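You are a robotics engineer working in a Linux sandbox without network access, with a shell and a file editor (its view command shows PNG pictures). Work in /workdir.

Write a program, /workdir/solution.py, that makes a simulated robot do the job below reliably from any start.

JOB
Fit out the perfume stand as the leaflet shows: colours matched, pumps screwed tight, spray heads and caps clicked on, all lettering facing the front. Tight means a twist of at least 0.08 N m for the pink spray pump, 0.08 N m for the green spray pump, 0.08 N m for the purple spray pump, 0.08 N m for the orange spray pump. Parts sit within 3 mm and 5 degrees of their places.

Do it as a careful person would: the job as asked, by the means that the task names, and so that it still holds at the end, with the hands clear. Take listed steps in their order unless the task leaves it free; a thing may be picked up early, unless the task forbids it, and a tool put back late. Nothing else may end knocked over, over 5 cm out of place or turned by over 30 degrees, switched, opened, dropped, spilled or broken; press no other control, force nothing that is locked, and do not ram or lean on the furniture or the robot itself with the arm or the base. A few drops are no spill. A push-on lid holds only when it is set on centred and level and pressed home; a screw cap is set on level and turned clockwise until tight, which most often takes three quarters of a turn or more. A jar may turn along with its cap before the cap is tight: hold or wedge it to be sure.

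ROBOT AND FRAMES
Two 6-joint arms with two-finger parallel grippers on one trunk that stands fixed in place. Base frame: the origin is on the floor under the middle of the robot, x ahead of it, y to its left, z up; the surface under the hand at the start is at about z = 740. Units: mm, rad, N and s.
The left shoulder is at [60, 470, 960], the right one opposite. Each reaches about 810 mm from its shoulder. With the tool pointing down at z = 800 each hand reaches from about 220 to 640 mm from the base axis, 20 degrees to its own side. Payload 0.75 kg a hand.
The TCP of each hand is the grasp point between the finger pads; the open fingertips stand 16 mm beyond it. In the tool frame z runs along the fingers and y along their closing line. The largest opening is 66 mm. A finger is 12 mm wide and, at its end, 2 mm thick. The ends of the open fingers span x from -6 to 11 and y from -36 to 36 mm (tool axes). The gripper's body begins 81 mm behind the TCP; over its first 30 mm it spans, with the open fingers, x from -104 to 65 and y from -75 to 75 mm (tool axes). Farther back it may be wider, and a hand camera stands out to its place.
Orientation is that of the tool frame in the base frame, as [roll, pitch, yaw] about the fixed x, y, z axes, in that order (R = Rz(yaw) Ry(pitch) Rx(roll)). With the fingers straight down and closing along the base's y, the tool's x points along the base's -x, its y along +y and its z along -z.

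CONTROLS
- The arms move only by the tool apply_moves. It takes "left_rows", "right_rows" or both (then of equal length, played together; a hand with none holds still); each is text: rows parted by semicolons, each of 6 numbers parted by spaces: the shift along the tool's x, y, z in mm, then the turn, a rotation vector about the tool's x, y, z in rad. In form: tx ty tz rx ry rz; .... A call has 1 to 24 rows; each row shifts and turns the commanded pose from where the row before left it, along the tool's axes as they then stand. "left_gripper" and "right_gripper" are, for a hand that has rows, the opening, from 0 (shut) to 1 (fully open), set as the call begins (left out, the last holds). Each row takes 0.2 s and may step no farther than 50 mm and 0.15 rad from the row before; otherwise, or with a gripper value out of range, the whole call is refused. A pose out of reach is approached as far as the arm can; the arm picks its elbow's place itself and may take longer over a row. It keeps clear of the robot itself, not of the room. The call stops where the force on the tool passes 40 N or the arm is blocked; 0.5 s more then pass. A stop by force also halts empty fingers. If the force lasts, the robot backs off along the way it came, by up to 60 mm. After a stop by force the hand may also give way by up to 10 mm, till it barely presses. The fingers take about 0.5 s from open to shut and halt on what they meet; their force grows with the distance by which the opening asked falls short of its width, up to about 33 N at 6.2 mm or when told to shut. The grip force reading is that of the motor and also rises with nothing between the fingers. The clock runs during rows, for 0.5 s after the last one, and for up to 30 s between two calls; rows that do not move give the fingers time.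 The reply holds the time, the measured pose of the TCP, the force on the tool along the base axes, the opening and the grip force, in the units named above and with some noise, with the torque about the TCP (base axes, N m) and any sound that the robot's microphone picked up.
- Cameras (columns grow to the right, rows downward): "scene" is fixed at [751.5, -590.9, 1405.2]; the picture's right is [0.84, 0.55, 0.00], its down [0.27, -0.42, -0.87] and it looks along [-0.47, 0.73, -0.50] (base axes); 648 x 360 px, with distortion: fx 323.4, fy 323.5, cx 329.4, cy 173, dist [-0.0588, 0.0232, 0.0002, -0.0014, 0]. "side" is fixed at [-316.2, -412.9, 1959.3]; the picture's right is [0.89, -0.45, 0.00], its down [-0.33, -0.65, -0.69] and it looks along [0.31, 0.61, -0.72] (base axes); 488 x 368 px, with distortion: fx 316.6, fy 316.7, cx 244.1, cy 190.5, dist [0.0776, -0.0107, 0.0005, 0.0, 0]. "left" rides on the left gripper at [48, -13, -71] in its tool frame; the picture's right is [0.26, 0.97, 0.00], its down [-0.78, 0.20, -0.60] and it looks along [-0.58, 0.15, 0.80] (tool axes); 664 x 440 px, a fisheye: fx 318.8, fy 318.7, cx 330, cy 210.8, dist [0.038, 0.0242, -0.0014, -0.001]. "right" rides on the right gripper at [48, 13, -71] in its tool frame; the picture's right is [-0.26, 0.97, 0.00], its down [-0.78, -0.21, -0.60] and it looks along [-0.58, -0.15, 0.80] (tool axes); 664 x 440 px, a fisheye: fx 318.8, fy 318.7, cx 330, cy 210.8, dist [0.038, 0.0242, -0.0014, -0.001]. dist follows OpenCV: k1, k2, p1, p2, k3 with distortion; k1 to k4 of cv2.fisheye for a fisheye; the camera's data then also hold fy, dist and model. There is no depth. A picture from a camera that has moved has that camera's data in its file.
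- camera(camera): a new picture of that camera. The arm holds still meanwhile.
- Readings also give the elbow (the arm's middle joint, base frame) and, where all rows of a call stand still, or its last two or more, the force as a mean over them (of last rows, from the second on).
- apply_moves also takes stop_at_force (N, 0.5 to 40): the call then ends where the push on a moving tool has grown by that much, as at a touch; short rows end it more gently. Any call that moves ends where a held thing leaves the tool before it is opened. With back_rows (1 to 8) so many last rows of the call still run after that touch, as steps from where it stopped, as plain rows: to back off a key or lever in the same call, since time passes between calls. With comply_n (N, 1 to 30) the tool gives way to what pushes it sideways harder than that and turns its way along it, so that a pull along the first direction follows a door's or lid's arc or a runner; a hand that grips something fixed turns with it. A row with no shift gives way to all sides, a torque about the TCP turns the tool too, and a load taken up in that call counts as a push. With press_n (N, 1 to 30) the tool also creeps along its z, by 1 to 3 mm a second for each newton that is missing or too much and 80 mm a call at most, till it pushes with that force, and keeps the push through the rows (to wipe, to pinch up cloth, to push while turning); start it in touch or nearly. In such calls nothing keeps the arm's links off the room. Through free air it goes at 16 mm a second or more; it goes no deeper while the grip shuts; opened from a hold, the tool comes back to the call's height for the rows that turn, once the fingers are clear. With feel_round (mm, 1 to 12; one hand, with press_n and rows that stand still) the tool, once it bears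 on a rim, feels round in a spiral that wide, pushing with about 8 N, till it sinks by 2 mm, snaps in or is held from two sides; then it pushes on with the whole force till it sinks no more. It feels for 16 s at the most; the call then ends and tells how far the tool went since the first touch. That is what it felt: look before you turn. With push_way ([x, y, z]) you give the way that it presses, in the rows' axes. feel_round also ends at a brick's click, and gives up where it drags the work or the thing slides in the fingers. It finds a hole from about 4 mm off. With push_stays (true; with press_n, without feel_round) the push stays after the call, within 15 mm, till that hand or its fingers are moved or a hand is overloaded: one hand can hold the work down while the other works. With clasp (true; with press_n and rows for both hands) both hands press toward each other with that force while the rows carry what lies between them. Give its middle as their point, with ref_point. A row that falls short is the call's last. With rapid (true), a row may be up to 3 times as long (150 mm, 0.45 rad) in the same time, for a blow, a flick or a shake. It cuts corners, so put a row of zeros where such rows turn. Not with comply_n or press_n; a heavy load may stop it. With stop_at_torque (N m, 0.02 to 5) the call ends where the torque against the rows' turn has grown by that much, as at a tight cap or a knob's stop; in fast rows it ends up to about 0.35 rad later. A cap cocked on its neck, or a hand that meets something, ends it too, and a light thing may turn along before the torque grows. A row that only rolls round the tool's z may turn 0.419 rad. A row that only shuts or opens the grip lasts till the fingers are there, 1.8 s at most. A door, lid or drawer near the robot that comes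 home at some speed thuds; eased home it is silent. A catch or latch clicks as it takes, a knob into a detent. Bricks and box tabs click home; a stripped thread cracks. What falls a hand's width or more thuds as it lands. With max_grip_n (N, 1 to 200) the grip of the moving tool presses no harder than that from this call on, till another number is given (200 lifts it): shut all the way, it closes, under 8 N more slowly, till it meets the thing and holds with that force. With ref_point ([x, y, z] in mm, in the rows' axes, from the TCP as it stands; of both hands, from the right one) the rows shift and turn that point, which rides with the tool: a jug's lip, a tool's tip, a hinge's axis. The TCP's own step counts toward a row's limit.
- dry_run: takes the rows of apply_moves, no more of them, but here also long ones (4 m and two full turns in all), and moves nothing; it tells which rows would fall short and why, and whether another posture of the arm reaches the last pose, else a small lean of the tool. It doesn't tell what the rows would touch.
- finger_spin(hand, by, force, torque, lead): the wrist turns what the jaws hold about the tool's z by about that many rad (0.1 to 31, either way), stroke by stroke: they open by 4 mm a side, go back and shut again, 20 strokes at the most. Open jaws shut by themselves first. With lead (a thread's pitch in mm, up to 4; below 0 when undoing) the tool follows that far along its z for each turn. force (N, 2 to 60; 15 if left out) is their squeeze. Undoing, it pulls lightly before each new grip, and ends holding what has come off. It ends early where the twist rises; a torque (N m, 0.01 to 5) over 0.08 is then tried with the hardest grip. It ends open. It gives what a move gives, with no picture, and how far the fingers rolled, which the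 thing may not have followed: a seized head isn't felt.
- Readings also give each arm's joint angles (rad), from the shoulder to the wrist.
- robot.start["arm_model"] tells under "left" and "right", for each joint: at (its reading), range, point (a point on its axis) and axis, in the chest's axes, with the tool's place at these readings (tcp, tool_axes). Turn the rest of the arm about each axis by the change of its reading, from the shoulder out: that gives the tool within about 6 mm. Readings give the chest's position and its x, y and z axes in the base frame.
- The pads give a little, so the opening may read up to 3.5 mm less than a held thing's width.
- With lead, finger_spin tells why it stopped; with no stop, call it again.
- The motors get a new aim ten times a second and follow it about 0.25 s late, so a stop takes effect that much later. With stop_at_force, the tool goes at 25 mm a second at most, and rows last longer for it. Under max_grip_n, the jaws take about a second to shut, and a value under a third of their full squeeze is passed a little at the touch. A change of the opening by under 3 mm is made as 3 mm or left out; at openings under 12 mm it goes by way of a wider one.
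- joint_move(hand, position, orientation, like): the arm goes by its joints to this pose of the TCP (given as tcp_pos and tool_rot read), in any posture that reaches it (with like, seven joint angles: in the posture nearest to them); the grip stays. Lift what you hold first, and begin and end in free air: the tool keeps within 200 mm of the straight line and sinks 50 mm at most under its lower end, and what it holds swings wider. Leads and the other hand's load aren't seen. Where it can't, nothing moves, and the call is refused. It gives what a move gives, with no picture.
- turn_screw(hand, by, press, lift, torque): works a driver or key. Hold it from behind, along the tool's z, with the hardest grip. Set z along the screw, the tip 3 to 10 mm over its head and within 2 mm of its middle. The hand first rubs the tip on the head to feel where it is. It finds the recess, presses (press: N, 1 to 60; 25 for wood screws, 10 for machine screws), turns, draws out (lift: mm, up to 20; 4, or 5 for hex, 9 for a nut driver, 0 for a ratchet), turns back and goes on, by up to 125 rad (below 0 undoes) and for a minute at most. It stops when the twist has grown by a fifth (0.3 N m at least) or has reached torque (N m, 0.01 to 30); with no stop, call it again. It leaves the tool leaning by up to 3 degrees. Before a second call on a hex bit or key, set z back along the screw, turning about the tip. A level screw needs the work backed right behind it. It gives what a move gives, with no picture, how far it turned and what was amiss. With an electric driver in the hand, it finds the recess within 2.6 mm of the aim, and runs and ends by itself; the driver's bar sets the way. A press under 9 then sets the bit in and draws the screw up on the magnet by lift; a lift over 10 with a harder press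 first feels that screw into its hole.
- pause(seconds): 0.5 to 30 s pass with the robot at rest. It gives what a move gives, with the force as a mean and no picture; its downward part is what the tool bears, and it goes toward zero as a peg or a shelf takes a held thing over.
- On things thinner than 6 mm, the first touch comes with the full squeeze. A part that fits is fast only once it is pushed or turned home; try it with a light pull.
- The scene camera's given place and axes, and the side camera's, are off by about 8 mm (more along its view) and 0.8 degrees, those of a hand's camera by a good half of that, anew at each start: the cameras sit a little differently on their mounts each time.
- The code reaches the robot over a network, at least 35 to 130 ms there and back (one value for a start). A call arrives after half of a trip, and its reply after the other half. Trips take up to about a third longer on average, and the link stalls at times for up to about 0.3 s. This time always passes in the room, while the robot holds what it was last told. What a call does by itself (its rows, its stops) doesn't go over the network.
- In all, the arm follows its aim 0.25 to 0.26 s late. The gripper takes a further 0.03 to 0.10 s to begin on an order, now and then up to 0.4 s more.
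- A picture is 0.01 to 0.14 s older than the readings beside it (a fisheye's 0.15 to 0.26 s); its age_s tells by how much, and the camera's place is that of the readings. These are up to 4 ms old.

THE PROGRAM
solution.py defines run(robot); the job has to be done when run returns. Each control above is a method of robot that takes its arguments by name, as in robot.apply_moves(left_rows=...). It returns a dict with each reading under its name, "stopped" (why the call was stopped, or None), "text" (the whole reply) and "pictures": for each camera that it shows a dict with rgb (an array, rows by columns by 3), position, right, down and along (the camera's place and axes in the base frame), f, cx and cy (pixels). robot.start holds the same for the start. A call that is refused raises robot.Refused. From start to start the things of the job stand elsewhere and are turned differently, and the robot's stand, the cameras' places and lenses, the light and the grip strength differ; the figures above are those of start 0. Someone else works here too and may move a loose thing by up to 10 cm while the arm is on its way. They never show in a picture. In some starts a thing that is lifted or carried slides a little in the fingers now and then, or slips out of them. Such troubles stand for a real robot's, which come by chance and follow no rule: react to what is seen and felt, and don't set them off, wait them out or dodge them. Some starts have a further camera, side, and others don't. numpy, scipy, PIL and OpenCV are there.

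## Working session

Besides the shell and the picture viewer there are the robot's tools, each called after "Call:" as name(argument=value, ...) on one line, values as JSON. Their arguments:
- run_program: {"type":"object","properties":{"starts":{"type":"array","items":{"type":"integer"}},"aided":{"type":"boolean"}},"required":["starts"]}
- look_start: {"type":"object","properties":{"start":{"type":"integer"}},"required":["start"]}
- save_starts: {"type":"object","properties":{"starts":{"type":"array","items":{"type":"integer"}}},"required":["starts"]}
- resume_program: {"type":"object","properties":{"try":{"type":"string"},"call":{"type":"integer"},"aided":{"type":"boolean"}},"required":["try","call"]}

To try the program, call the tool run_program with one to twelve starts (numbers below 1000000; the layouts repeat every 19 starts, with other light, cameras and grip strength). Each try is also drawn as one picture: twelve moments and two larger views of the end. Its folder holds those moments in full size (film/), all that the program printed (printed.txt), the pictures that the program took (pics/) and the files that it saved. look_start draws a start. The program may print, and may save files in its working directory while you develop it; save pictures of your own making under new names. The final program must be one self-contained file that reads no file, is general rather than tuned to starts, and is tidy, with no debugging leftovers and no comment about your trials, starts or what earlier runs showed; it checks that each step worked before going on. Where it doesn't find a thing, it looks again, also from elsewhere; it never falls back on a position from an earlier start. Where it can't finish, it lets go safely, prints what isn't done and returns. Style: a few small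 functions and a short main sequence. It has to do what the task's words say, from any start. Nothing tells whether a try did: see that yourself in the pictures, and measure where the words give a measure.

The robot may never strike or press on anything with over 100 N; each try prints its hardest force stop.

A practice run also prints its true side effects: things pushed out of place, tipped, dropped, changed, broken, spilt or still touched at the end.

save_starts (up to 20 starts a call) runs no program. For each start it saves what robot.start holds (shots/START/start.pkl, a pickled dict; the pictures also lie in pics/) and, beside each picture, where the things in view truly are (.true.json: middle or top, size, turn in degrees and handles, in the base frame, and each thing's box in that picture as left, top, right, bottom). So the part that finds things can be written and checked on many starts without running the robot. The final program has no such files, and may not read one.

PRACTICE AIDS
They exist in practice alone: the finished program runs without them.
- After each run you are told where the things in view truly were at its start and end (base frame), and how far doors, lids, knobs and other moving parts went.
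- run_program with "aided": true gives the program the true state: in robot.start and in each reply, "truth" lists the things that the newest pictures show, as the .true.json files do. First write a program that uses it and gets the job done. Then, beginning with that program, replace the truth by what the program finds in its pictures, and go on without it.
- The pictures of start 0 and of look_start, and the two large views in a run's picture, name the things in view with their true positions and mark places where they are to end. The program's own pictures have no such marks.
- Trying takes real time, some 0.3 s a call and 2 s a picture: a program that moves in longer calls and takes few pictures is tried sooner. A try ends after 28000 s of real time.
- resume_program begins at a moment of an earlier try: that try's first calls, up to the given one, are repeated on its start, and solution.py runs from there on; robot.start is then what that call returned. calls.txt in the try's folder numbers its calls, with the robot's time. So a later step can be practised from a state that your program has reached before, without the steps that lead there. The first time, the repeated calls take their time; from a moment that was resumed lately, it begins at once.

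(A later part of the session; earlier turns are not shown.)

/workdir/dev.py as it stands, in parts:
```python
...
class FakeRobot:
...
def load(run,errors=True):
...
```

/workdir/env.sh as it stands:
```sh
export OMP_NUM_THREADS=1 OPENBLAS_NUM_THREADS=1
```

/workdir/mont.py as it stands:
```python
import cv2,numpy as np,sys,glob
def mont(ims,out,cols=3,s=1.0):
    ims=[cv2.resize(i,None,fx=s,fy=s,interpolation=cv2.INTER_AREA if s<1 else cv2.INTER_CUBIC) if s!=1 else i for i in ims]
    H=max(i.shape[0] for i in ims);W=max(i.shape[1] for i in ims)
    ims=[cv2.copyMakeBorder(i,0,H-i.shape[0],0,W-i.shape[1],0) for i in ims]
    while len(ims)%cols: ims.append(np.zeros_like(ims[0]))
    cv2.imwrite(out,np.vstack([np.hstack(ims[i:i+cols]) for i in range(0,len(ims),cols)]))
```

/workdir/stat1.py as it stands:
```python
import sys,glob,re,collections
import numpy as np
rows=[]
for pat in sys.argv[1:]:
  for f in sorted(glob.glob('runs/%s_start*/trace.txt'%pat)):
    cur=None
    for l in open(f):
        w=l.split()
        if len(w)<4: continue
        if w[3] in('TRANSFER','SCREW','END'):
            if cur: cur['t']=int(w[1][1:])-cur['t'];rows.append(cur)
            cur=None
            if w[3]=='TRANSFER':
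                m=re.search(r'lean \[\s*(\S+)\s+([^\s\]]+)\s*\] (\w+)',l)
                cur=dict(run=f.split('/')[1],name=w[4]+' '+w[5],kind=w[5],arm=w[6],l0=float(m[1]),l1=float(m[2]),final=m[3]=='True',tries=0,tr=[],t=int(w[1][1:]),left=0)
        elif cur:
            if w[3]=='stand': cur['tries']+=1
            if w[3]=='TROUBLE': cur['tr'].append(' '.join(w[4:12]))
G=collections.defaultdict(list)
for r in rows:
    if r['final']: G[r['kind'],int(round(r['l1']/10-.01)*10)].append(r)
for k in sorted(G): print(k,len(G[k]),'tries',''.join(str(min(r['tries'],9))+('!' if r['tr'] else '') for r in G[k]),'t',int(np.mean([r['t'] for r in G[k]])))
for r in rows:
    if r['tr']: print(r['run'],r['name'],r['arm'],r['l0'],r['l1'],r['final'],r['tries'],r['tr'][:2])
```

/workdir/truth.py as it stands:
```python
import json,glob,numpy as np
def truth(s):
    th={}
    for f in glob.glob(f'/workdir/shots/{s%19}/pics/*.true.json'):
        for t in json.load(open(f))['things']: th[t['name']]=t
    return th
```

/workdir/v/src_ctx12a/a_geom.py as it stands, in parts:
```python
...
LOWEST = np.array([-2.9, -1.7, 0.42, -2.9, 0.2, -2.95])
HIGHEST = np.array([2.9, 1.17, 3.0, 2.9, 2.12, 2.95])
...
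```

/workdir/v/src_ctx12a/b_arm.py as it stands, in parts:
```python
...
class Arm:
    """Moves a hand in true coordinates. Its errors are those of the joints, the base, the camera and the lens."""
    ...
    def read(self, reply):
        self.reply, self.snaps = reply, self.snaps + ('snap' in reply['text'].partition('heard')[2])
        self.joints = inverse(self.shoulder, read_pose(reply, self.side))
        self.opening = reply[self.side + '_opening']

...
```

```bash
cd /workdir && . ./env.sh && cat > t77.py <<'EOF'
from dev import *
D=pickle.load(open('runs/024_start157/dev.pkl','rb'))
a=Arm(FakeRobot(D['start']),'right')
for c,k,r in D['moves']:
    if 518<c<540: a.read(r);print(c,len(k.get('right_rows','').split(';')),a.joints,r['right_tcp_pos'])
print(D['start']['arm_model']['right']['range'],LOWEST,HIGHEST)
EOF
python t77.py; python stat1.py 024 2>&1 | cut -c1-220 | tail -45
```

```text
520 13 [1.02 1.04 0.55 0.21 1.11 2.67] [381.6, 122.9, 878.9]
522 1 [1.02 1.06 0.53 0.21 1.11 2.67] [382.5, 124.6, 872.4]
523 3 [1.02 1.07 0.54 0.21 1.09 2.67] [384.5, 125.2, 864.4]
524 3 [1.02 1.07 0.56 0.21 1.08 2.67] [383.4, 123.3, 855.4]
525 1 [1.02 1.07 0.57 0.21 1.06 2.67] [383.5, 124.6, 855.5]
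526 7 [1.02 1.06 0.59 0.21 1.06 2.66] [383.7, 122.4, 852.8]
527 2 [1.02 1.07 0.57 0.21 1.08 2.66] [384.1, 122.2, 856.5]
528 3 [1.02 1.07 0.51 0.2  1.15 2.67] [383.4, 120.5, 872.6]
529 7 [0.95 0.89 0.81 0.25 1.03 2.56] [404.2, 82.5, 890.1]
531 6 [1.03 0.76 1.03 0.22 0.91 2.63] [352.6, 87.3, 891.4]
533 11 [1.02 1.13 0.37 0.21 1.23 2.67] [381.5, 125.6, 878.3]
535 2 [1.02 1.13 0.33 0.21 1.25 2.67] [382.4, 126.8, 886.1]
536 5 [1.02 1.14 0.32 0.21 1.26 2.67] [382.5, 126.9, 886.2]
537 2 [1.02 1.14 0.29 0.2  1.27 2.67] [383.3, 127.9, 894.8]
538 5 [1.02 1.14 0.3  0.2  1.27 2.67] [383.2, 127.9, 894.4]
539 2 [1.02 1.15 0.24 0.2  1.3  2.68] [383.9, 129.3, 907.4]
[[-3.05433, 3.05433], [-1.81514, 1.22173], [0.0, 0.0], [0.03491, 3.10669], [-3.05433, 3.05433], [-1.8326, 2.19911], [-3.05433, 3.05433]] [-2.9  -1.7   0.42 -2.9   0.2  -2.95] [2.9  1.17 3.   2.9  2.12 2.95]
('bottle', 40) 3 tries 121 t 52
('bottle', 50) 4 tries 5!311 t 59
('cap', 0) 20 tries 210!111111115!0!1111112 t 43
('cap', 10) 6 tries 111111 t 37
('cap', 20) 4 tries 3!111 t 121
('cap', 30) 5 tries 12121 t 44
('cap', 40) 4 tries 3111 t 52
('cap', 50) 7 tries 1112!3!12 t 78
('cap', 60) 1 tries 5! t 127
('head', 0) 29 tries 11111111113!0!1111!3!0!10!111111111 t 39
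('head', 10) 6 tries 111111 t 36
('head', 20) 8 tries 11111111 t 33
('head', 30) 5 tries 11111 t 44
('head', 40) 2 tries 12! t 97
('head', 60) 1 tries 1 t 43
('plate', 0) 7 tries 11111!1!1 t 63
('plate', 10) 4 tries 1111 t 54
('plate', 20) 1 tries 1 t 63
('pump', 0) 19 tries 1111111112111111111 t 40
('pump', 10) 7 tries 1111111 t 40
('pump', 20) 5 tries 11211 t 45
('pump', 30) 7 tries 1111111 t 42
('pump', 40) 6 tries 111121 t 46
('pump', 50) 3 tries 222 t 66
('pump', 60) 1 tries 1 t 50
024_start152 green cap right 19.98 20.03 True 3 ['the right hand finds no free way', 'the right arm was stopped in row 3']
024_start153 green pump right 0.01 0.0 False 0 ['the green pump does not go into its']
024_start154 pink bottle right 15.54 15.0 True 0 ['the right arm was stopped in row 12']
024_start154 green bottle left 40.8 50.0 True 5 ['the green bottle does not go into its']
024_start155 purple cap right 0.02 0.01 True 0 ['the purple cap is not where it was']
024_start157 pink head right 39.99 40.02 True 2 ['the right hand cannot reach there', 'the right hand cannot reach there']
024_start158 pink head right 5.01 4.95 True 3 ['the pink head has slid to the fingertips']
024_start158 pink head left 4.14 4.98 True 0 ['the left hand did not get to its']
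024_start158 pink head left 5.83 4.98 True 1 ['the pink head does not go into its']
024_start158 pink head left 5.2 4.95 True 3 ['the pink head does not go into its']
024_start158 pink head left 6.78 4.95 True 0 ['the pink head is not where it was']
024_start160 purple bottle right 39.27 50.0 False 0 ['the purple bottle is not where it was']
024_start160 pink cap left 0.75 0.04 True 5 ['the pink cap does not go into its']
024_start160 pink cap left 1.63 0.01 True 0 ['the pink cap is not where it was']
024_start160 pink cap left 39.91 50.0 True 2 ['the pink cap does not go into its']
024_start160 pink cap left 41.79 50.01 True 3 ['the left arm was stopped in row 2', 'the pink cap cannot be carried to its']
024_start161 pink head left 0.39 0.03 True 0 ['the pink head is not where it was']
024_start168 purple cap right 29.88 59.97 True 5 ['the purple cap does not go into its']
024_start170 gold plate left 15.01 4.0 True 1 ['the left arm was stopped in row 3', 'the gold plate does not go into its']
024_start170 gold plate left 15.01 4.0 True 1 ['the left arm was stopped in row 3', 'the gold plate does not go into its']
```

```bash
cd /workdir && wc -l src/*.py && cat src/b_arm.py
```

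```text
   81 src/a_geom.py
  191 src/b_arm.py
  169 src/c_view.py
  108 src/d_stand.py
  150 src/e_parts.py
  245 src/f_find.py
  128 src/g_plan.py
  186 src/h_bench.py
  213 src/i_watch.py
  336 src/j_work.py
   51 src/k_main.py
 1858 total


# ---------------------------------------------------------------- one arm

OPEN = 66.0
FRICTION = np.array([2.1, 18.5, 6.6, 4.0, 3.6, 3.0]) / 1000
STIFFNESS = np.array([43, 265, 227, 78, 37, 10.4]) * 1000
STILL = '0 0 0 0 0 0'


class Trouble(Exception):
    """A step did not work out."""


class NoWay(Trouble):
    """No free path was found, and nothing has moved."""


class Blocked(Trouble):
    """The hand was kept from a place."""


def within_limits(q, margin=0.0):
    return ((q > LOWEST + margin) & (q < HIGHEST - margin)).all(-1)


def read_pose(reply, side):
    return frame(Rotation.from_euler('xyz', reply[side + '_tool_rot']).as_matrix(), reply[side + '_tcp_pos'])


def joint_path(stops):
    """Joint angles, one set for each row, that lead through the stops."""
    path = []
    for start, end in zip(stops, stops[1:]):
        count = int(np.ceil(max(abs(end - start) / [0.07, 0.06, 0.08, 0.12, 0.12, 0.13]) - 1e-6))
        path += [start + (end - start) * (i + 1) / count for i in range(count)]
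    return np.array(path or stops[-1:])


class Arm:
    """Moves a hand in true coordinates. Its errors are those of the joints, the base, the camera and the lens."""

    def __init__(self, robot, side):
        start = robot.start
        self.robot, self.side, self.sign = robot, side, 1 if side == 'left' else -1
        self.shoulder = np.add(start['chest position'], start['arm_model'][side]['point'][1])
        picture = start['pictures'][side]
        axes = Rotation.from_matrix(np.column_stack([picture[k] for k in ('right', 'down', 'along')]))
        self.drawn_mount = inv(read_pose(start, side)) @ frame(axes.as_matrix(), picture['position'])
        self.errors, self.white, self.snaps = np.zeros(16), np.ones(3), 0
        self.read(start)
        self.aim = self.joints

    def read(self, reply):
        self.reply, self.snaps = reply, self.snaps + ('snap' in reply['text'].partition('heard')[2])
        self.joints = inverse(self.shoulder, read_pose(reply, self.side))
        self.opening = reply[self.side + '_opening']

    def tool(self, joints=None, errors=None):
        errors = self.errors if errors is None else errors
        return forward(self.shoulder + errors[6:9], (self.joints if joints is None else joints) + errors[:6])

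    def mount(self, errors=None):
        errors = self.errors if errors is None else errors
        return self.drawn_mount @ frame(errors[12:15], errors[9:12])

    def solve(self, poses):
        return inverse(self.shoulder + self.errors[6:9], poses) - self.errors[:6]

    def reaches(self, poses, margin=0.0):
        return within_limits(self.solve(poses), margin)

    def lag(self, joints):
        """How far each joint's aim must lead it to overcome friction, and the sag under gravity."""
        spread = (norm(carry(self.tool(joints), -100 * Z)[:2] - self.shoulder[:2]) - 450) / 100
        shoulder = np.eye(6)[1] * spread / 1000
        return FRICTION + 3.4 * shoulder, -4.5 * shoulder

    def preload(self, joints, force):
        """How far each joint's aim must lead it for the fingertips to push down with this force."""
        heights = [carry(self.tool(joints + 1e-4 * nudge), 10 * Z)[2] for nudge in np.eye(7, 6)]
        return force * (heights[6] - np.array(heights[:6])) / 1e-4 / STIFFNESS

    def play(self, rows, **options):
        for first in range(0, len(rows), 24):
            self.read(self.robot.apply_moves(**{self.side + '_rows': ';'.join(rows[first:first + 24])}, **options))
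            if self.reply['stopped']:
                self.aim = self.joints
                raise Blocked('the %s arm was %s' % (self.side, self.reply['stopped']))

    def send(self, aims, rest=0, **options):
        """Sets the joints' aims one after the other, as rows."""
        pose, rows = forward(self.shoulder, self.aim), []
        for self.aim in aims:
            goal = forward(self.shoulder, self.aim)
            count = int(max(norm(goal[:3, 3] - pose[:3, 3]) / 48, norm(turn_of(inv(pose) @ goal)) / 0.145)) + 1
            for left in range(count, 0, -1):
                step = inv(pose) @ between(pose, goal, 1 / left)
                rows.append(' '.join('%.5f' % v for v in (*step[:3, 3], *turn_of(step))))
                pose = pose @ step
        self.play(rows + [STILL] * rest, **options)

    def outcome(self, aims):
        """Where friction leaves the joints after these aims."""
        joints = self.joints
        for aim in aims:
            band, sag = self.lag(joints)
            joints = np.clip(joints, aim - sag - band, aim - sag + band)
        return joints

    def drive(self, aims, rest=0, **options):
        """Sends aims, and learns from where the joints come to rest how far the true aim has strayed."""
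        begin, expected = self.joints, self.outcome(aims)
        self.send(aims, rest, **options)
        band, sag = self.lag(self.joints)
        lead = np.where(abs(self.joints - begin) > 0.002, self.aim - expected, self.aim - self.joints) - sag
        self.aim = self.joints + sag + np.clip(lead, -band, band)

    def lead(self, path):
        """The aims that take the joints along a path against their friction."""
        band, sag = self.lag(self.joints)
        last, slack, aims = self.joints, np.clip((self.aim - self.joints - sag) / band, -1, 1), []
        for q in path:
            moves = abs(q - last) > 0.0008
            slack, last = np.where(moves, np.sign(q - last), slack), np.where(moves, q, last)
            band, sag = self.lag(q)
            aims.append(last + sag + slack * band)
        return aims

    def follow(self, path, rest=0, **options):
        self.drive(self.lead(path), rest, **options)

    def straight(self, goal, step):
        here = self.tool()
        count = int(max(norm(goal[:3, 3] - here[:3, 3]) / step, norm(turn_of(inv(here) @ goal)) / 0.1)) + 1
        path = self.solve(np.array([between(here, goal, (i + 1) / count) for i in range(count)]))
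        if not within_limits(path, -0.06).all():
            raise NoWay('the %s hand cannot reach there' % self.side)
        return path

    def line(self, goal, step=12.0, **options):
        self.follow(self.straight(goal, step), **options)

    def glide(self, point, spot):
        """Lowers a point of the tool to a spot, with rows that do not turn: those are the most exact. Gives the miss."""
        aimed, here = forward(self.shoulder, self.aim), carry(self.tool(), point)
        way, move, aims = np.r_[spot[:2], min(spot[2], here[2] - 0.2)] - here, np.zeros(3), []
        for share in np.linspace(0, 1, int(norm(way) / 4) + 2)[1:]:
            for _ in range(20):
                aim = inverse(self.shoulder, shift(*move) @ aimed)
                if not within_limits(aim, -0.2):
                    raise NoWay('the %s hand cannot reach there' % self.side)
                move = move + 0.7 * (here + share * way - carry(self.tool(self.outcome(aims + [aim])), point))
            aims.append(aim)
        self.drive(aims)
        note('glide', move, carry(self.tool(), point) - spot)
        return carry(self.tool(), point) - spot

    def descend(self, goal, point, tolerance):
        """Comes down to a pose, square to the closing line and most exactly with one point of the tool. Gives the miss."""
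        wrist, square = carry(goal, -HAND * Z) - self.shoulder, Z - goal[2, 1] * goal[:3, 1]
        slant = square / square[2] + 0.12 * np.sign(wrist[2]) * unit(wrist * [1, 1, 0])  # This keeps the elbow turning one way.
        self.line(shift(*17 * slant) @ goal)
        note('lead', carry(self.tool(), point) - carry(goal, point))
        for height in (8, 0, -0.5):
            miss = self.glide(point, carry(goal, point) + height * slant)
            if miss[2] > 7.5 or not height and norm(miss[:2]) < tolerance and miss[2] < 1.5:
                break
        return miss + height * slant

    def push(self, height, force):
        """Goes straight down towards a height and ends with a downward force. Gives the height that is left."""
        aims = self.lead(self.straight(shift(z=min(height - self.tool()[2, 3], -1)) @ self.tool(), 3))
        self.send(aims + [aims[-1] + self.preload(self.joints, share * force)
                          for share in np.linspace(0, 1, int(force / 4) + 2)[1:]], 1)
        note('push', force, self.tool()[2, 3] - height, self.reply[self.side + '_contact_force'], self.snaps)
        return self.tool()[2, 3] - height

    def roll(self, angle, step, sink=0.0, **options):
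        """Turns the last joint alone. Gives the twist that it is left with."""
        count = int(abs(angle) / step) + 1
        self.aim = inverse(self.shoulder, forward(self.shoulder, self.aim) @ frame(angle * Z, sink * Z))
        self.play(['0 0 %.4f 0 0 %.5f' % (sink / count, angle / count)] * count, **options)
        return self.reply[self.side + '_wrist_torque'][2]

    def relax(self):
        """Takes the load off the joints without moving them."""
        self.send(np.linspace(self.aim, self.joints + self.lag(self.joints)[1], 3)[1:])

    def grip(self, width, rest=3, **options):
        self.send([], rest, **{self.side + '_gripper': min(width / OPEN, 1)}, **options)
```

```bash
cd /workdir && cat src/j_work.py src/k_main.py
```

```text
# ---------------------------------------------------------------- carrying parts to their places

# A place: poses that are all the same to a part; how far above them it meets an opening and how far above them that
# guides it; and the forces that push it home. More than one force means that it has to click.
Place = collections.namedtuple('Place', 'poses entry guided forces')
SEATS = {'bottle': (0, 20, 20, [3]), 'pump': (63, 55, 18, [2]), 'head': (77.7, 6.5, 6.5, [9, 13]),
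         'cap': (59.9, 32, 13, [9, 13]), 'plate': (-9, 27.7, 0, [3])}
NUDGES = ((0, 0), (0, 0), (0.8, 0.3), (-0.8, -0.3), (1.3, -0.5))
THREAD, PITCH, TIGHT = 3 * np.pi, 3.2, 0.15
PLATE_TIP = rad(11)
BRUSH = 9.0  # The slot lies so near the caps that the usual margin round the hand has to be given up there.


def spun(part, pose, rolls=(0, -10, 10)):
    """The poses that differ from this one only by a turn that does not matter."""
    if part.kind not in ROUND:
        return [pose]
    if abs(pose[2, 2]) > 0.97:
        return [pose @ frame(rad(spin) * Z) for spin in range(0, 360, 15)]
    return [pose @ frame((np.arctan2(-pose[2, 0], pose[2, 1]) + roll) * Z) for roll in rad(rolls)]


def tipping(side):
    """The name plate goes in corner first. It is held near its upper end, and pivots there until it is level."""
    pivot = shift(side * PLATE_ASIDE, 0, HANDLES['plate'][0].height)
    return pivot @ frame(-side * PLATE_TIP * Y) @ inv(pivot)


def place_at(part, pose, *way):
    return Place([pose @ tipping(side) for side in (1, -1)] if part.kind == 'plate' else spun(part, pose), *way)


def seat_of(bench, part):
    """Where a part belongs: in the stand, or on the bottle of its colour."""
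    height, *way = SEATS[part.kind]
    base = bench.stand @ (shift(*SLOT) if part.kind == 'plate' else POCKET[part.colour])
    if part.kind in ROUND and bench.parts['bottle', part.colour].fitted:
        base = bench.parts['bottle', part.colour].pose
    return place_at(part, base @ shift(z=height), *way)


def rests_for(bench, part, room):
    """Places to set a part down in between: on the bare table, or in the rack."""
    if part.kind == 'plate':
        return [place_at(part, pose, *SEATS['plate'][1:]) for pose in bench.holder]
    yaws, middle = rad(np.arange(0, 360, 30)), part.body.mean(0) * Z
    standing = [frame(yaw * Z) for yaw in {'bottle': yaws, 'pump': []}.get(part.kind, [0])]
    side_up = np.round(np.arctan2(part.pose[2, 0], part.pose[2, 1]) / (np.pi / 2)) * np.pi / 2
    lying = [frame(yaw * Z) @ frame(rad(100.5 if part.kind == 'pump' else 90) * X) @ frame(side_up * Z) for yaw in yaws
             if part.kind == 'pump' or part.pose[2, 2] < 0.5]
    poses = [shift(*spot - carry(turn, middle) * [1, 1, 0] - carry(turn, part.corners)[:, 2].min() * Z) @ turn
             for spot in bench.bare for turn in standing + lying]
    rests = [place_at(part, pose, 0, 0, [2]) for pose in poses
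             if room.gap(room.wide, shift(z=TRAY_TOP + 8), carry(pose, part.corners[::3]) * [1, 1, 0]) > 0]
    holes = [hole for hole in bench.holes if part.kind == 'pump' and room.gap(room.tight, shift(*hole), 5 * RING) > -5
             and (part is bench.held or norm(hole - part.pose[:3, 3]) > 15)]
    return rests + [place_at(part, shift(*hole), 48, 11, [2]) for hole in holes]


def place_costs(arms, part, handle, grasps, place, room):
    """For each arm and grasp, the cost at each of a place's poses."""
    poses, opening = np.array(place.poses), handle.width + 2 * handle.spare
    level = carry(poses[0], part.body)[:, 2].min() + 0.3
    tools = (poses[None] @ grasps[:, None]).reshape(-1, 4, 4)
    return hand_costs(arms, tools, room, opening, level, max(place.entry + 25, 50)).reshape(len(arms), len(grasps), -1)


def plan(bench, part):
    """The arm, the grasp and the place for the next move of a part. After mishaps, chance helps to choose others."""
    handles, back = HANDLES[part.kind], BRUSH * bench.stand[:3, 1] * (part.kind == 'plate')
    room = Room(bench.floor - 4, bench.furniture() + [solid + back for solid in bench.solids(part)])
    grasps, extras = map(np.array, zip(*(grasps_of(part.kind, handle) for handle in handles)))
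    extras = extras[:, None] + np.random.default_rng(part.moves).uniform(0, 0.6 * min(part.mishaps, 3), (2, extras.shape[1]))

    def costs(place):
        return np.array([place_costs(bench.arms, part, *way, place, room) for way in zip(handles, grasps)])

    start = Place(spun(part, part.pose, range(-40, 41, 10)), 48 * (part.kind == 'pump' and part.pose[2, 2] > 0.9), 0, [])
    index, goal = first_leg(lambda place: (costs(place).min(-1) + extras / 2).ravel(),
                            start, seat_of(bench, part), rests_for(bench, part, room))
    if goal is None:
        lose(part, 'cannot be carried to its place')
    i, j, k = np.unravel_index(index, extras.shape)
    part.pose, pose = (place.poses[costs(place)[i, j, k].argmin()] for place in (start, goal))
    part.handle = handles[i]
    return bench.arms[j], grasps[i, k], goal._replace(poses=[pose])


def reach_round(bench, arm, tool, handle):
    """Lowers the open fingers round a part."""
    opening = handle.width + 2 * handle.spare
    bench.move(arm, shift(z=bench.clearance(tool, max(opening, arm.opening), 20)) @ tool, opening, rest=1)
    for _ in range(4):
        miss = arm.descend(tool, handle.depth * Z, 1.3)
        if norm(miss[:2]) < 2.5 and abs(miss[2]) < 2.2:
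            return
        if miss[2] > 7.5:
            break
        bench.rise(arm, 30)
    raise Blocked('the %s hand did not get to its place' % arm.side)


def squeeze(arm, part, force):
    arm.grip(0, 6, max_grip_n=force)
    note('grip', arm.opening, arm.reply[arm.side + '_gripper_force'])
    if not -2.5 < arm.opening - part.handle.width < 1.5:
        raise Trouble('the fingers did not close well on the ' + part.name)


def pick(bench, arm, part, grasp):
    """Takes a part and lifts it clear."""
    views = bench.look_along(arm, part.pose @ grasp, carry(part.pose, part.body))
    locate(bench, part, views)
    if turn_right_way(views, part, bench.solids(part)) or any(p.pose is None and not p.searches for p in bench.parts.values()):
        raise Trouble('things are not as they seemed')
    reach_round(bench, arm, part.pose @ grasp, part.handle)
    squeeze(arm, part, part.handle.force)
    off = inv(arm.tool()) @ part.pose @ grasp
    bench.held, bench.hold, bench.slid = part, frame(turn_of(off) * Y, off[:3, 3] * [1, 0, 1]) @ inv(grasp), False
    bench.rise(arm)


def let_go(bench, arm):
    part = bench.held
    arm.relax()
    bench.held, part.pose = None, part.pose if part.fitted else arm.tool() @ bench.hold
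    part.last, part.inspected = part.middle(), False
    arm.grip(part.handle.width + (3.6 if part.kind == 'plate' else 2 * part.handle.spare))
    bench.rise(arm, 45)


def lower(bench, arm, place):
    """Lowers the held part into a place and pushes it home. Gives its pose there, or None."""
    part, pose = bench.held, place.poses[0]
    for _ in range(2):
        tool = shift(z=place.entry + 2) @ pose @ inv(bench.hold)
        bench.move(arm, shift(z=max(bench.clearance(tool, arm.opening, 0) - 10, 25)) @ tool, rest=1)
        if measure_hold(bench, [bench.picture(arm)]) < 3:
            break
    heights, tool = carry(pose, part.corners)[:, 2], pose @ inv(bench.hold)
    tip = carry(bench.hold, part.corners[heights < heights.min() + 0.5].mean(0))
    miss = arm.descend(shift(z=place.entry + 2) @ tool, tip, 1 if place.entry else 3)
    if miss[2] > 7.5 or place.entry and norm(miss[:2]) > 2.5:
        return None
    return slot_in(bench, arm, place) if part.kind == 'plate' else press_in(bench, arm, place, tip)


def press_in(bench, arm, place, tip):
    """Goes straight on down. A pump that is nearly home is never drawn back, as it would take its bottle along."""
    pose, clicks, snaps = place.poses[0], len(place.forces) > 1, arm.snaps
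    tool, last, home = pose @ inv(bench.hold), 4.5 if clicks else 2, 16 if bench.held.kind == 'pump' else 3
    try:
        for height in np.r_[np.arange(place.entry - 5, last + 3, -12), last] if place.entry else []:
            point = tip if height > place.guided else bench.hold[:3, 3]
            spot = carry(tool if height > place.guided - 6 else arm.tool(), point)
            short = arm.glide(point, np.r_[spot[:2], carry(tool, point)[2] + height])[2]
            if arm.snaps == snaps and short > (4.5 if clicks else 3) and height + short > home:
                return None
        for force in place.forces:
            left = arm.push(tool[2, 3], force)
            if arm.snaps > snaps or not clicks and left < home:
                return pose
            if not 0 < left < 4.5:
                return None
    except Blocked:
        if arm.snaps == snaps:
            raise
        return pose


def slot_in(bench, arm, place):
    """Wags the name plate's low corner down into the slot, feels that it is in, and levels the plate against the slot's end."""
    pose, side = place.poses[0], np.sign(place.poses[0][2, 0])
    tool, grip, ahead = pose @ inv(bench.hold), bench.held.handle.depth * Z, -side * unit(pose[:3, 0] * [1, 1, 0])
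    path = arm.straight(shift(*(place.entry - 13) * Z + ahead) @ tool, 1)
    path[:, 5] += 0.016 * np.arcsin(np.sin(np.linspace(0, 4 * np.pi, len(path) + 1)[1:]))
    arm.follow(path)
    note('wagged', carry(arm.tool(), grip) - carry(tool, grip))
    twists = [arm.roll(angle, 0.025) for angle in (0.04, -0.08, 0.04)]
    note('twists', twists)
    if twists[0] - twists[1] < 0.17:
        pivot, sunk = shift(*grip), max(place.entry - arm.tool()[2, 3] + tool[2, 3], 0)
        bench.hold = pivot @ frame(side * sunk / (60 + PLATE_ASIDE) * bench.hold[:3, 1]) @ inv(pivot) @ bench.hold
        return None
    for height, press in ((11, 5), (3, 4)):
        arm.glide(grip, carry(tool, grip) + height * Z + press * ahead)
    arm.push(tool[2, 3], place.forces[0])
    bench.hold = inv(arm.tool()) @ pose @ inv(tipping(side))
    return arm.tool() @ bench.hold


def aim_off(part, tool, attempt):
    """How far to aim beside a seat. The camera sees a held head or cap a little too near, the more so from the side."""
    across = unit(tool[:3, 1] * [1, 1, 0])
    nearer = (0.4 + 1.4 * max(-tool[2, 0], 0)) * (part.kind in ('head', 'cap'))
    return np.add(NUDGES[attempt], (nearer, 0)) @ [np.cross(Z, across), across]


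def seat(bench, arm, place):
    """Puts the held part into its seat, measuring the two afresh before each attempt."""
    part = bench.held
    for attempt in range(len(NUDGES)):
        before, tool = seat_of(bench, part).poses[0], place.poses[0] @ inv(bench.hold)
        views = bench.look_along(arm, shift(z=0.3 * place.entry) @ tool)
        if measure_hold(bench, views) == np.inf and attempt:
            break
        steady = measure_stand(bench, views)
        if steady and part.kind in ROUND:
            confirm_stack(bench, views, part.colour)
        place = place._replace(poses=[seat_of(bench, part).poses[0] @ inv(before) @ place.poses[0]])
        if not steady:
            continue
        nudge = aim_off(part, tool, attempt)
        pose = lower(bench, arm, place._replace(poses=[shift(*nudge) @ place.poses[0]]))
        if pose is not None:
            part.pose, part.fitted, part.turned, part.tight = shift(*-nudge) @ pose, True, 0.0, False
            return let_go(bench, arm)
        arm.relax()
        bench.rise(arm)
    raise Trouble('the %s does not go into its seat' % part.name)


def set_down(bench, arm, place):
    """Sets the held part down at a rest."""
    if lower(bench, arm, place) is None and (place.entry or arm.tool()[2, 3] > (place.poses[0] @ inv(bench.hold))[2, 3] + 8):
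        raise Trouble('the %s does not go into its rest' % bench.held.name)
    let_go(bench, arm)


def transfer(bench, part):
    """Carries a part to its seat, or to a rest from which it gets there more easily."""
    inspect(bench, part)
    arm, grasp, place = plan(bench, part)
    final = any(np.allclose(place.poses[0], pose) for pose in seat_of(bench, part).poses)
    note('TRANSFER', part.name, arm.side, 'lean', np.degrees(np.arccos(-np.array([(p @ grasp)[2, 2] for p in (part.pose, place.poses[0])]).clip(-1, 1))), final, place.poses[0][:3, 3])
    if not final:
        pick(bench, arm, part, grasp)
        set_down(bench, arm, place)
    elif bench.ready_for(part):
        pick(bench, arm, part, grasp)
        seat(bench, arm, place)
        check_seat(bench, arm, part)


def upright_grasp(bench, pump):
    """The arm and the tool pose that are most in line with a pump, with the wrist wound back."""
    spot = carry(pump.pose, pump.handle.height * Z)
    for lean in range(15):
        for arm in sorted(bench.arms, key=lambda arm: norm(arm.shoulder - spot) - 100 * (arm in bench.out)):
            joints = arm.solve(leaning(arm, spot, lean) @ down() @ shift(z=-pump.handle.depth))
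            tool = arm.tool(np.r_[joints[:5], -2.7])
            if arm.reaches(tool, 0.1) and arm.reaches(shift(z=45) @ tool):
                note('SCREW', pump.name, arm.side, lean)
                return arm, tool
    raise Trouble('no hand can turn the ' + pump.name)


def stroke(arm, pump):
    """Turns a pump on with the hardest grip, following its thread. Gives the angle, and the twist that it ends with."""
    angle = np.clip(THREAD + 0.55 - pump.turned if pump.turned < THREAD else 0.7 * (pump.turned - THREAD), 0.38, 5.3)
    sink = np.clip(THREAD - pump.turned, 0, angle) * PITCH / 2 / np.pi
    squeeze(arm, pump, 200)
    begun = arm.joints[5]
    try:
        return angle, arm.roll(angle, 0.23 if angle > 2 else 0.1, sink)
    finally:
        share = (arm.joints[5] - begun) / angle
        pump.turned, pump.pose = pump.turned + share * angle, shift(z=-share * sink) @ pump.pose


def screw(bench, pump):
    """Turns a pump clockwise, stroke by stroke, until the fingers slip on it at their hardest grip."""
    arm, tool = upright_grasp(bench, pump)
    grasp = shift(*-pump.pose[:3, 3]) @ tool @ shift(-PAD * (THREAD < pump.turned < THREAD + 1.5))
    views = bench.look_along(arm, tool @ frame(2.7 * Z))
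    if not measure_stand(bench, views):
        raise Trouble('the stand has been moved')
    confirm_stack(bench, views, pump.colour)
    reach_round(bench, arm, shift(*pump.pose[:3, 3]) @ grasp, pump.handle)
    while True:
        angle, twist = stroke(arm, pump)
        tool = shift(*pump.pose[:3, 3]) @ grasp
        note('stroke', np.degrees(pump.turned), twist, arm.opening, arm.tool()[:3, 3] - tool[:3, 3], arm.reply['text'].partition('heard')[2])
        pump.tight = pump.turned > THREAD and twist > TIGHT
        arm.grip(31)
        if pump.turned > THREAD:
            return bench.rise(arm, 45)
        arm.roll(-angle, 0.41)
        if norm(arm.tool()[:3, 3] - tool[:3, 3]) > 1.5:
            bench.rise(arm)
            reach_round(bench, arm, tool, pump.handle)


def check_seat(bench, arm, part):
    """Looks at a part that has gone in without a click. A bottle with its label the wrong way counts as loose again."""
    if part.kind == 'plate':
        check_plate(bench, part)
    if part.kind == 'bottle':
        views = [bench.picture(arm)]
        if not measure_stack(bench, views, part.colour):
            views = bench.look_along(arm, shift(z=-30) @ arm.tool())
            measure_stand(bench, views)
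            confirm_stack(bench, views, part.colour)
        turn_right_way(views, part, bench.solids(part))
        inspect(bench, part)
        part.fitted = part.pose[:3, 1] @ bench.stand[:3, 1] > 0.9


def put_aside(bench, arm):
    """Sets the held part down nearby. If it has slid deep between the fingers, their tips may come down first."""
    part, room, chance = bench.held, bench.room(), np.random.default_rng(bench.upsets)
    rests = rests_for(bench, part, room)
    for slid in (0, 5, 10, 20):
        grasp = inv(shift(z=slid) @ bench.hold)[None]
        options = [(cost + norm(pose[:3, 3] - arm.tool()[:3, 3]) / 200 + (bench.upsets - 1) * chance.uniform(), place._replace(poses=[pose]))
                   for place in rests
                   for pose, cost in zip(place.poses, place_costs([arm], part, part.handle, grasp, place, room)[0, 0]) if cost < np.inf]
        if options:
            return set_down(bench, arm, min(options, key=lambda option: option[0])[1])
    raise Trouble('there is no place to set the %s down' % part.name)


def recover(bench):
    """Frees the hand after a mishap: it rises clear, and sets down what it still holds."""
    for arm in list(bench.out) if bench.upsets else []:
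        part = bench.held
        arm.relax()
        arm.grip(0 if part else arm.opening + 10, 5)
        if part and arm.opening < min(part.handle.width / 2, 2.5):
            part.pose, part.last, bench.held = None, arm.tool()[:3, 3], None
        bench.rise(arm, np.clip(920 - arm.tool()[2, 3], 0, 30))
        if bench.held:
            put_aside(bench, arm)
    bench.upsets = 0


# ---------------------------------------------------------------- the job

def next_part(bench):
    """The part to work on, in the leaflet's order. One that gives trouble waits for the others of its kind.

    A pump that lies on its side is first laid in the open, while the empty stand leaves the hands more room.
    """
    left = [part for part in bench.parts.values() if not part.done() and part.mishaps < 8 and part.moves < 18]
    for part in left:
        if part.kind == 'pump' and part.moves == part.mishaps < 3 and part.pose is not None and part.pose[2, 2] < 0.5:
            return part
    return min(filter(bench.ready_for, left), key=lambda part: (STEPS.index(part.kind), part.mishaps // 2), default=None)


def work_on(bench, part):
    recover(bench)
    search(bench, part)
    if part.pose is None:
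        raise Trouble('the %s is not to be seen' % part.name)
    (screw if part.fitted else transfer)(bench, part)


def withdraw(bench):
    recover(bench)
    for arm in bench.arms:
        bench.park(arm)


def attempt(bench, step, *arguments):
    """Does a step, and tells whether it worked."""
    try:
        step(bench, *arguments)
        return True
    except (Trouble, bench.arms[0].robot.Refused, ValueError, IndexError, cv2.error) as trouble:
        note('TROUBLE', trouble, '' if isinstance(trouble, Trouble) else traceback.format_exc())
        print(trouble)
        bench.upsets += 1
        return False


def run(robot):
    bench = Bench(robot)
    surveyed = any(attempt(bench, survey) for _ in range(2))
    while surveyed and next_part(bench):
        part = next_part(bench)
        part.moves += 1
        part.mishaps += not attempt(bench, work_on, part)
    any(attempt(bench, withdraw) for _ in range(3))
    print('Not done:', ', '.join(part.name for part in bench.parts.values() if not part.done()) or 'nothing')
```

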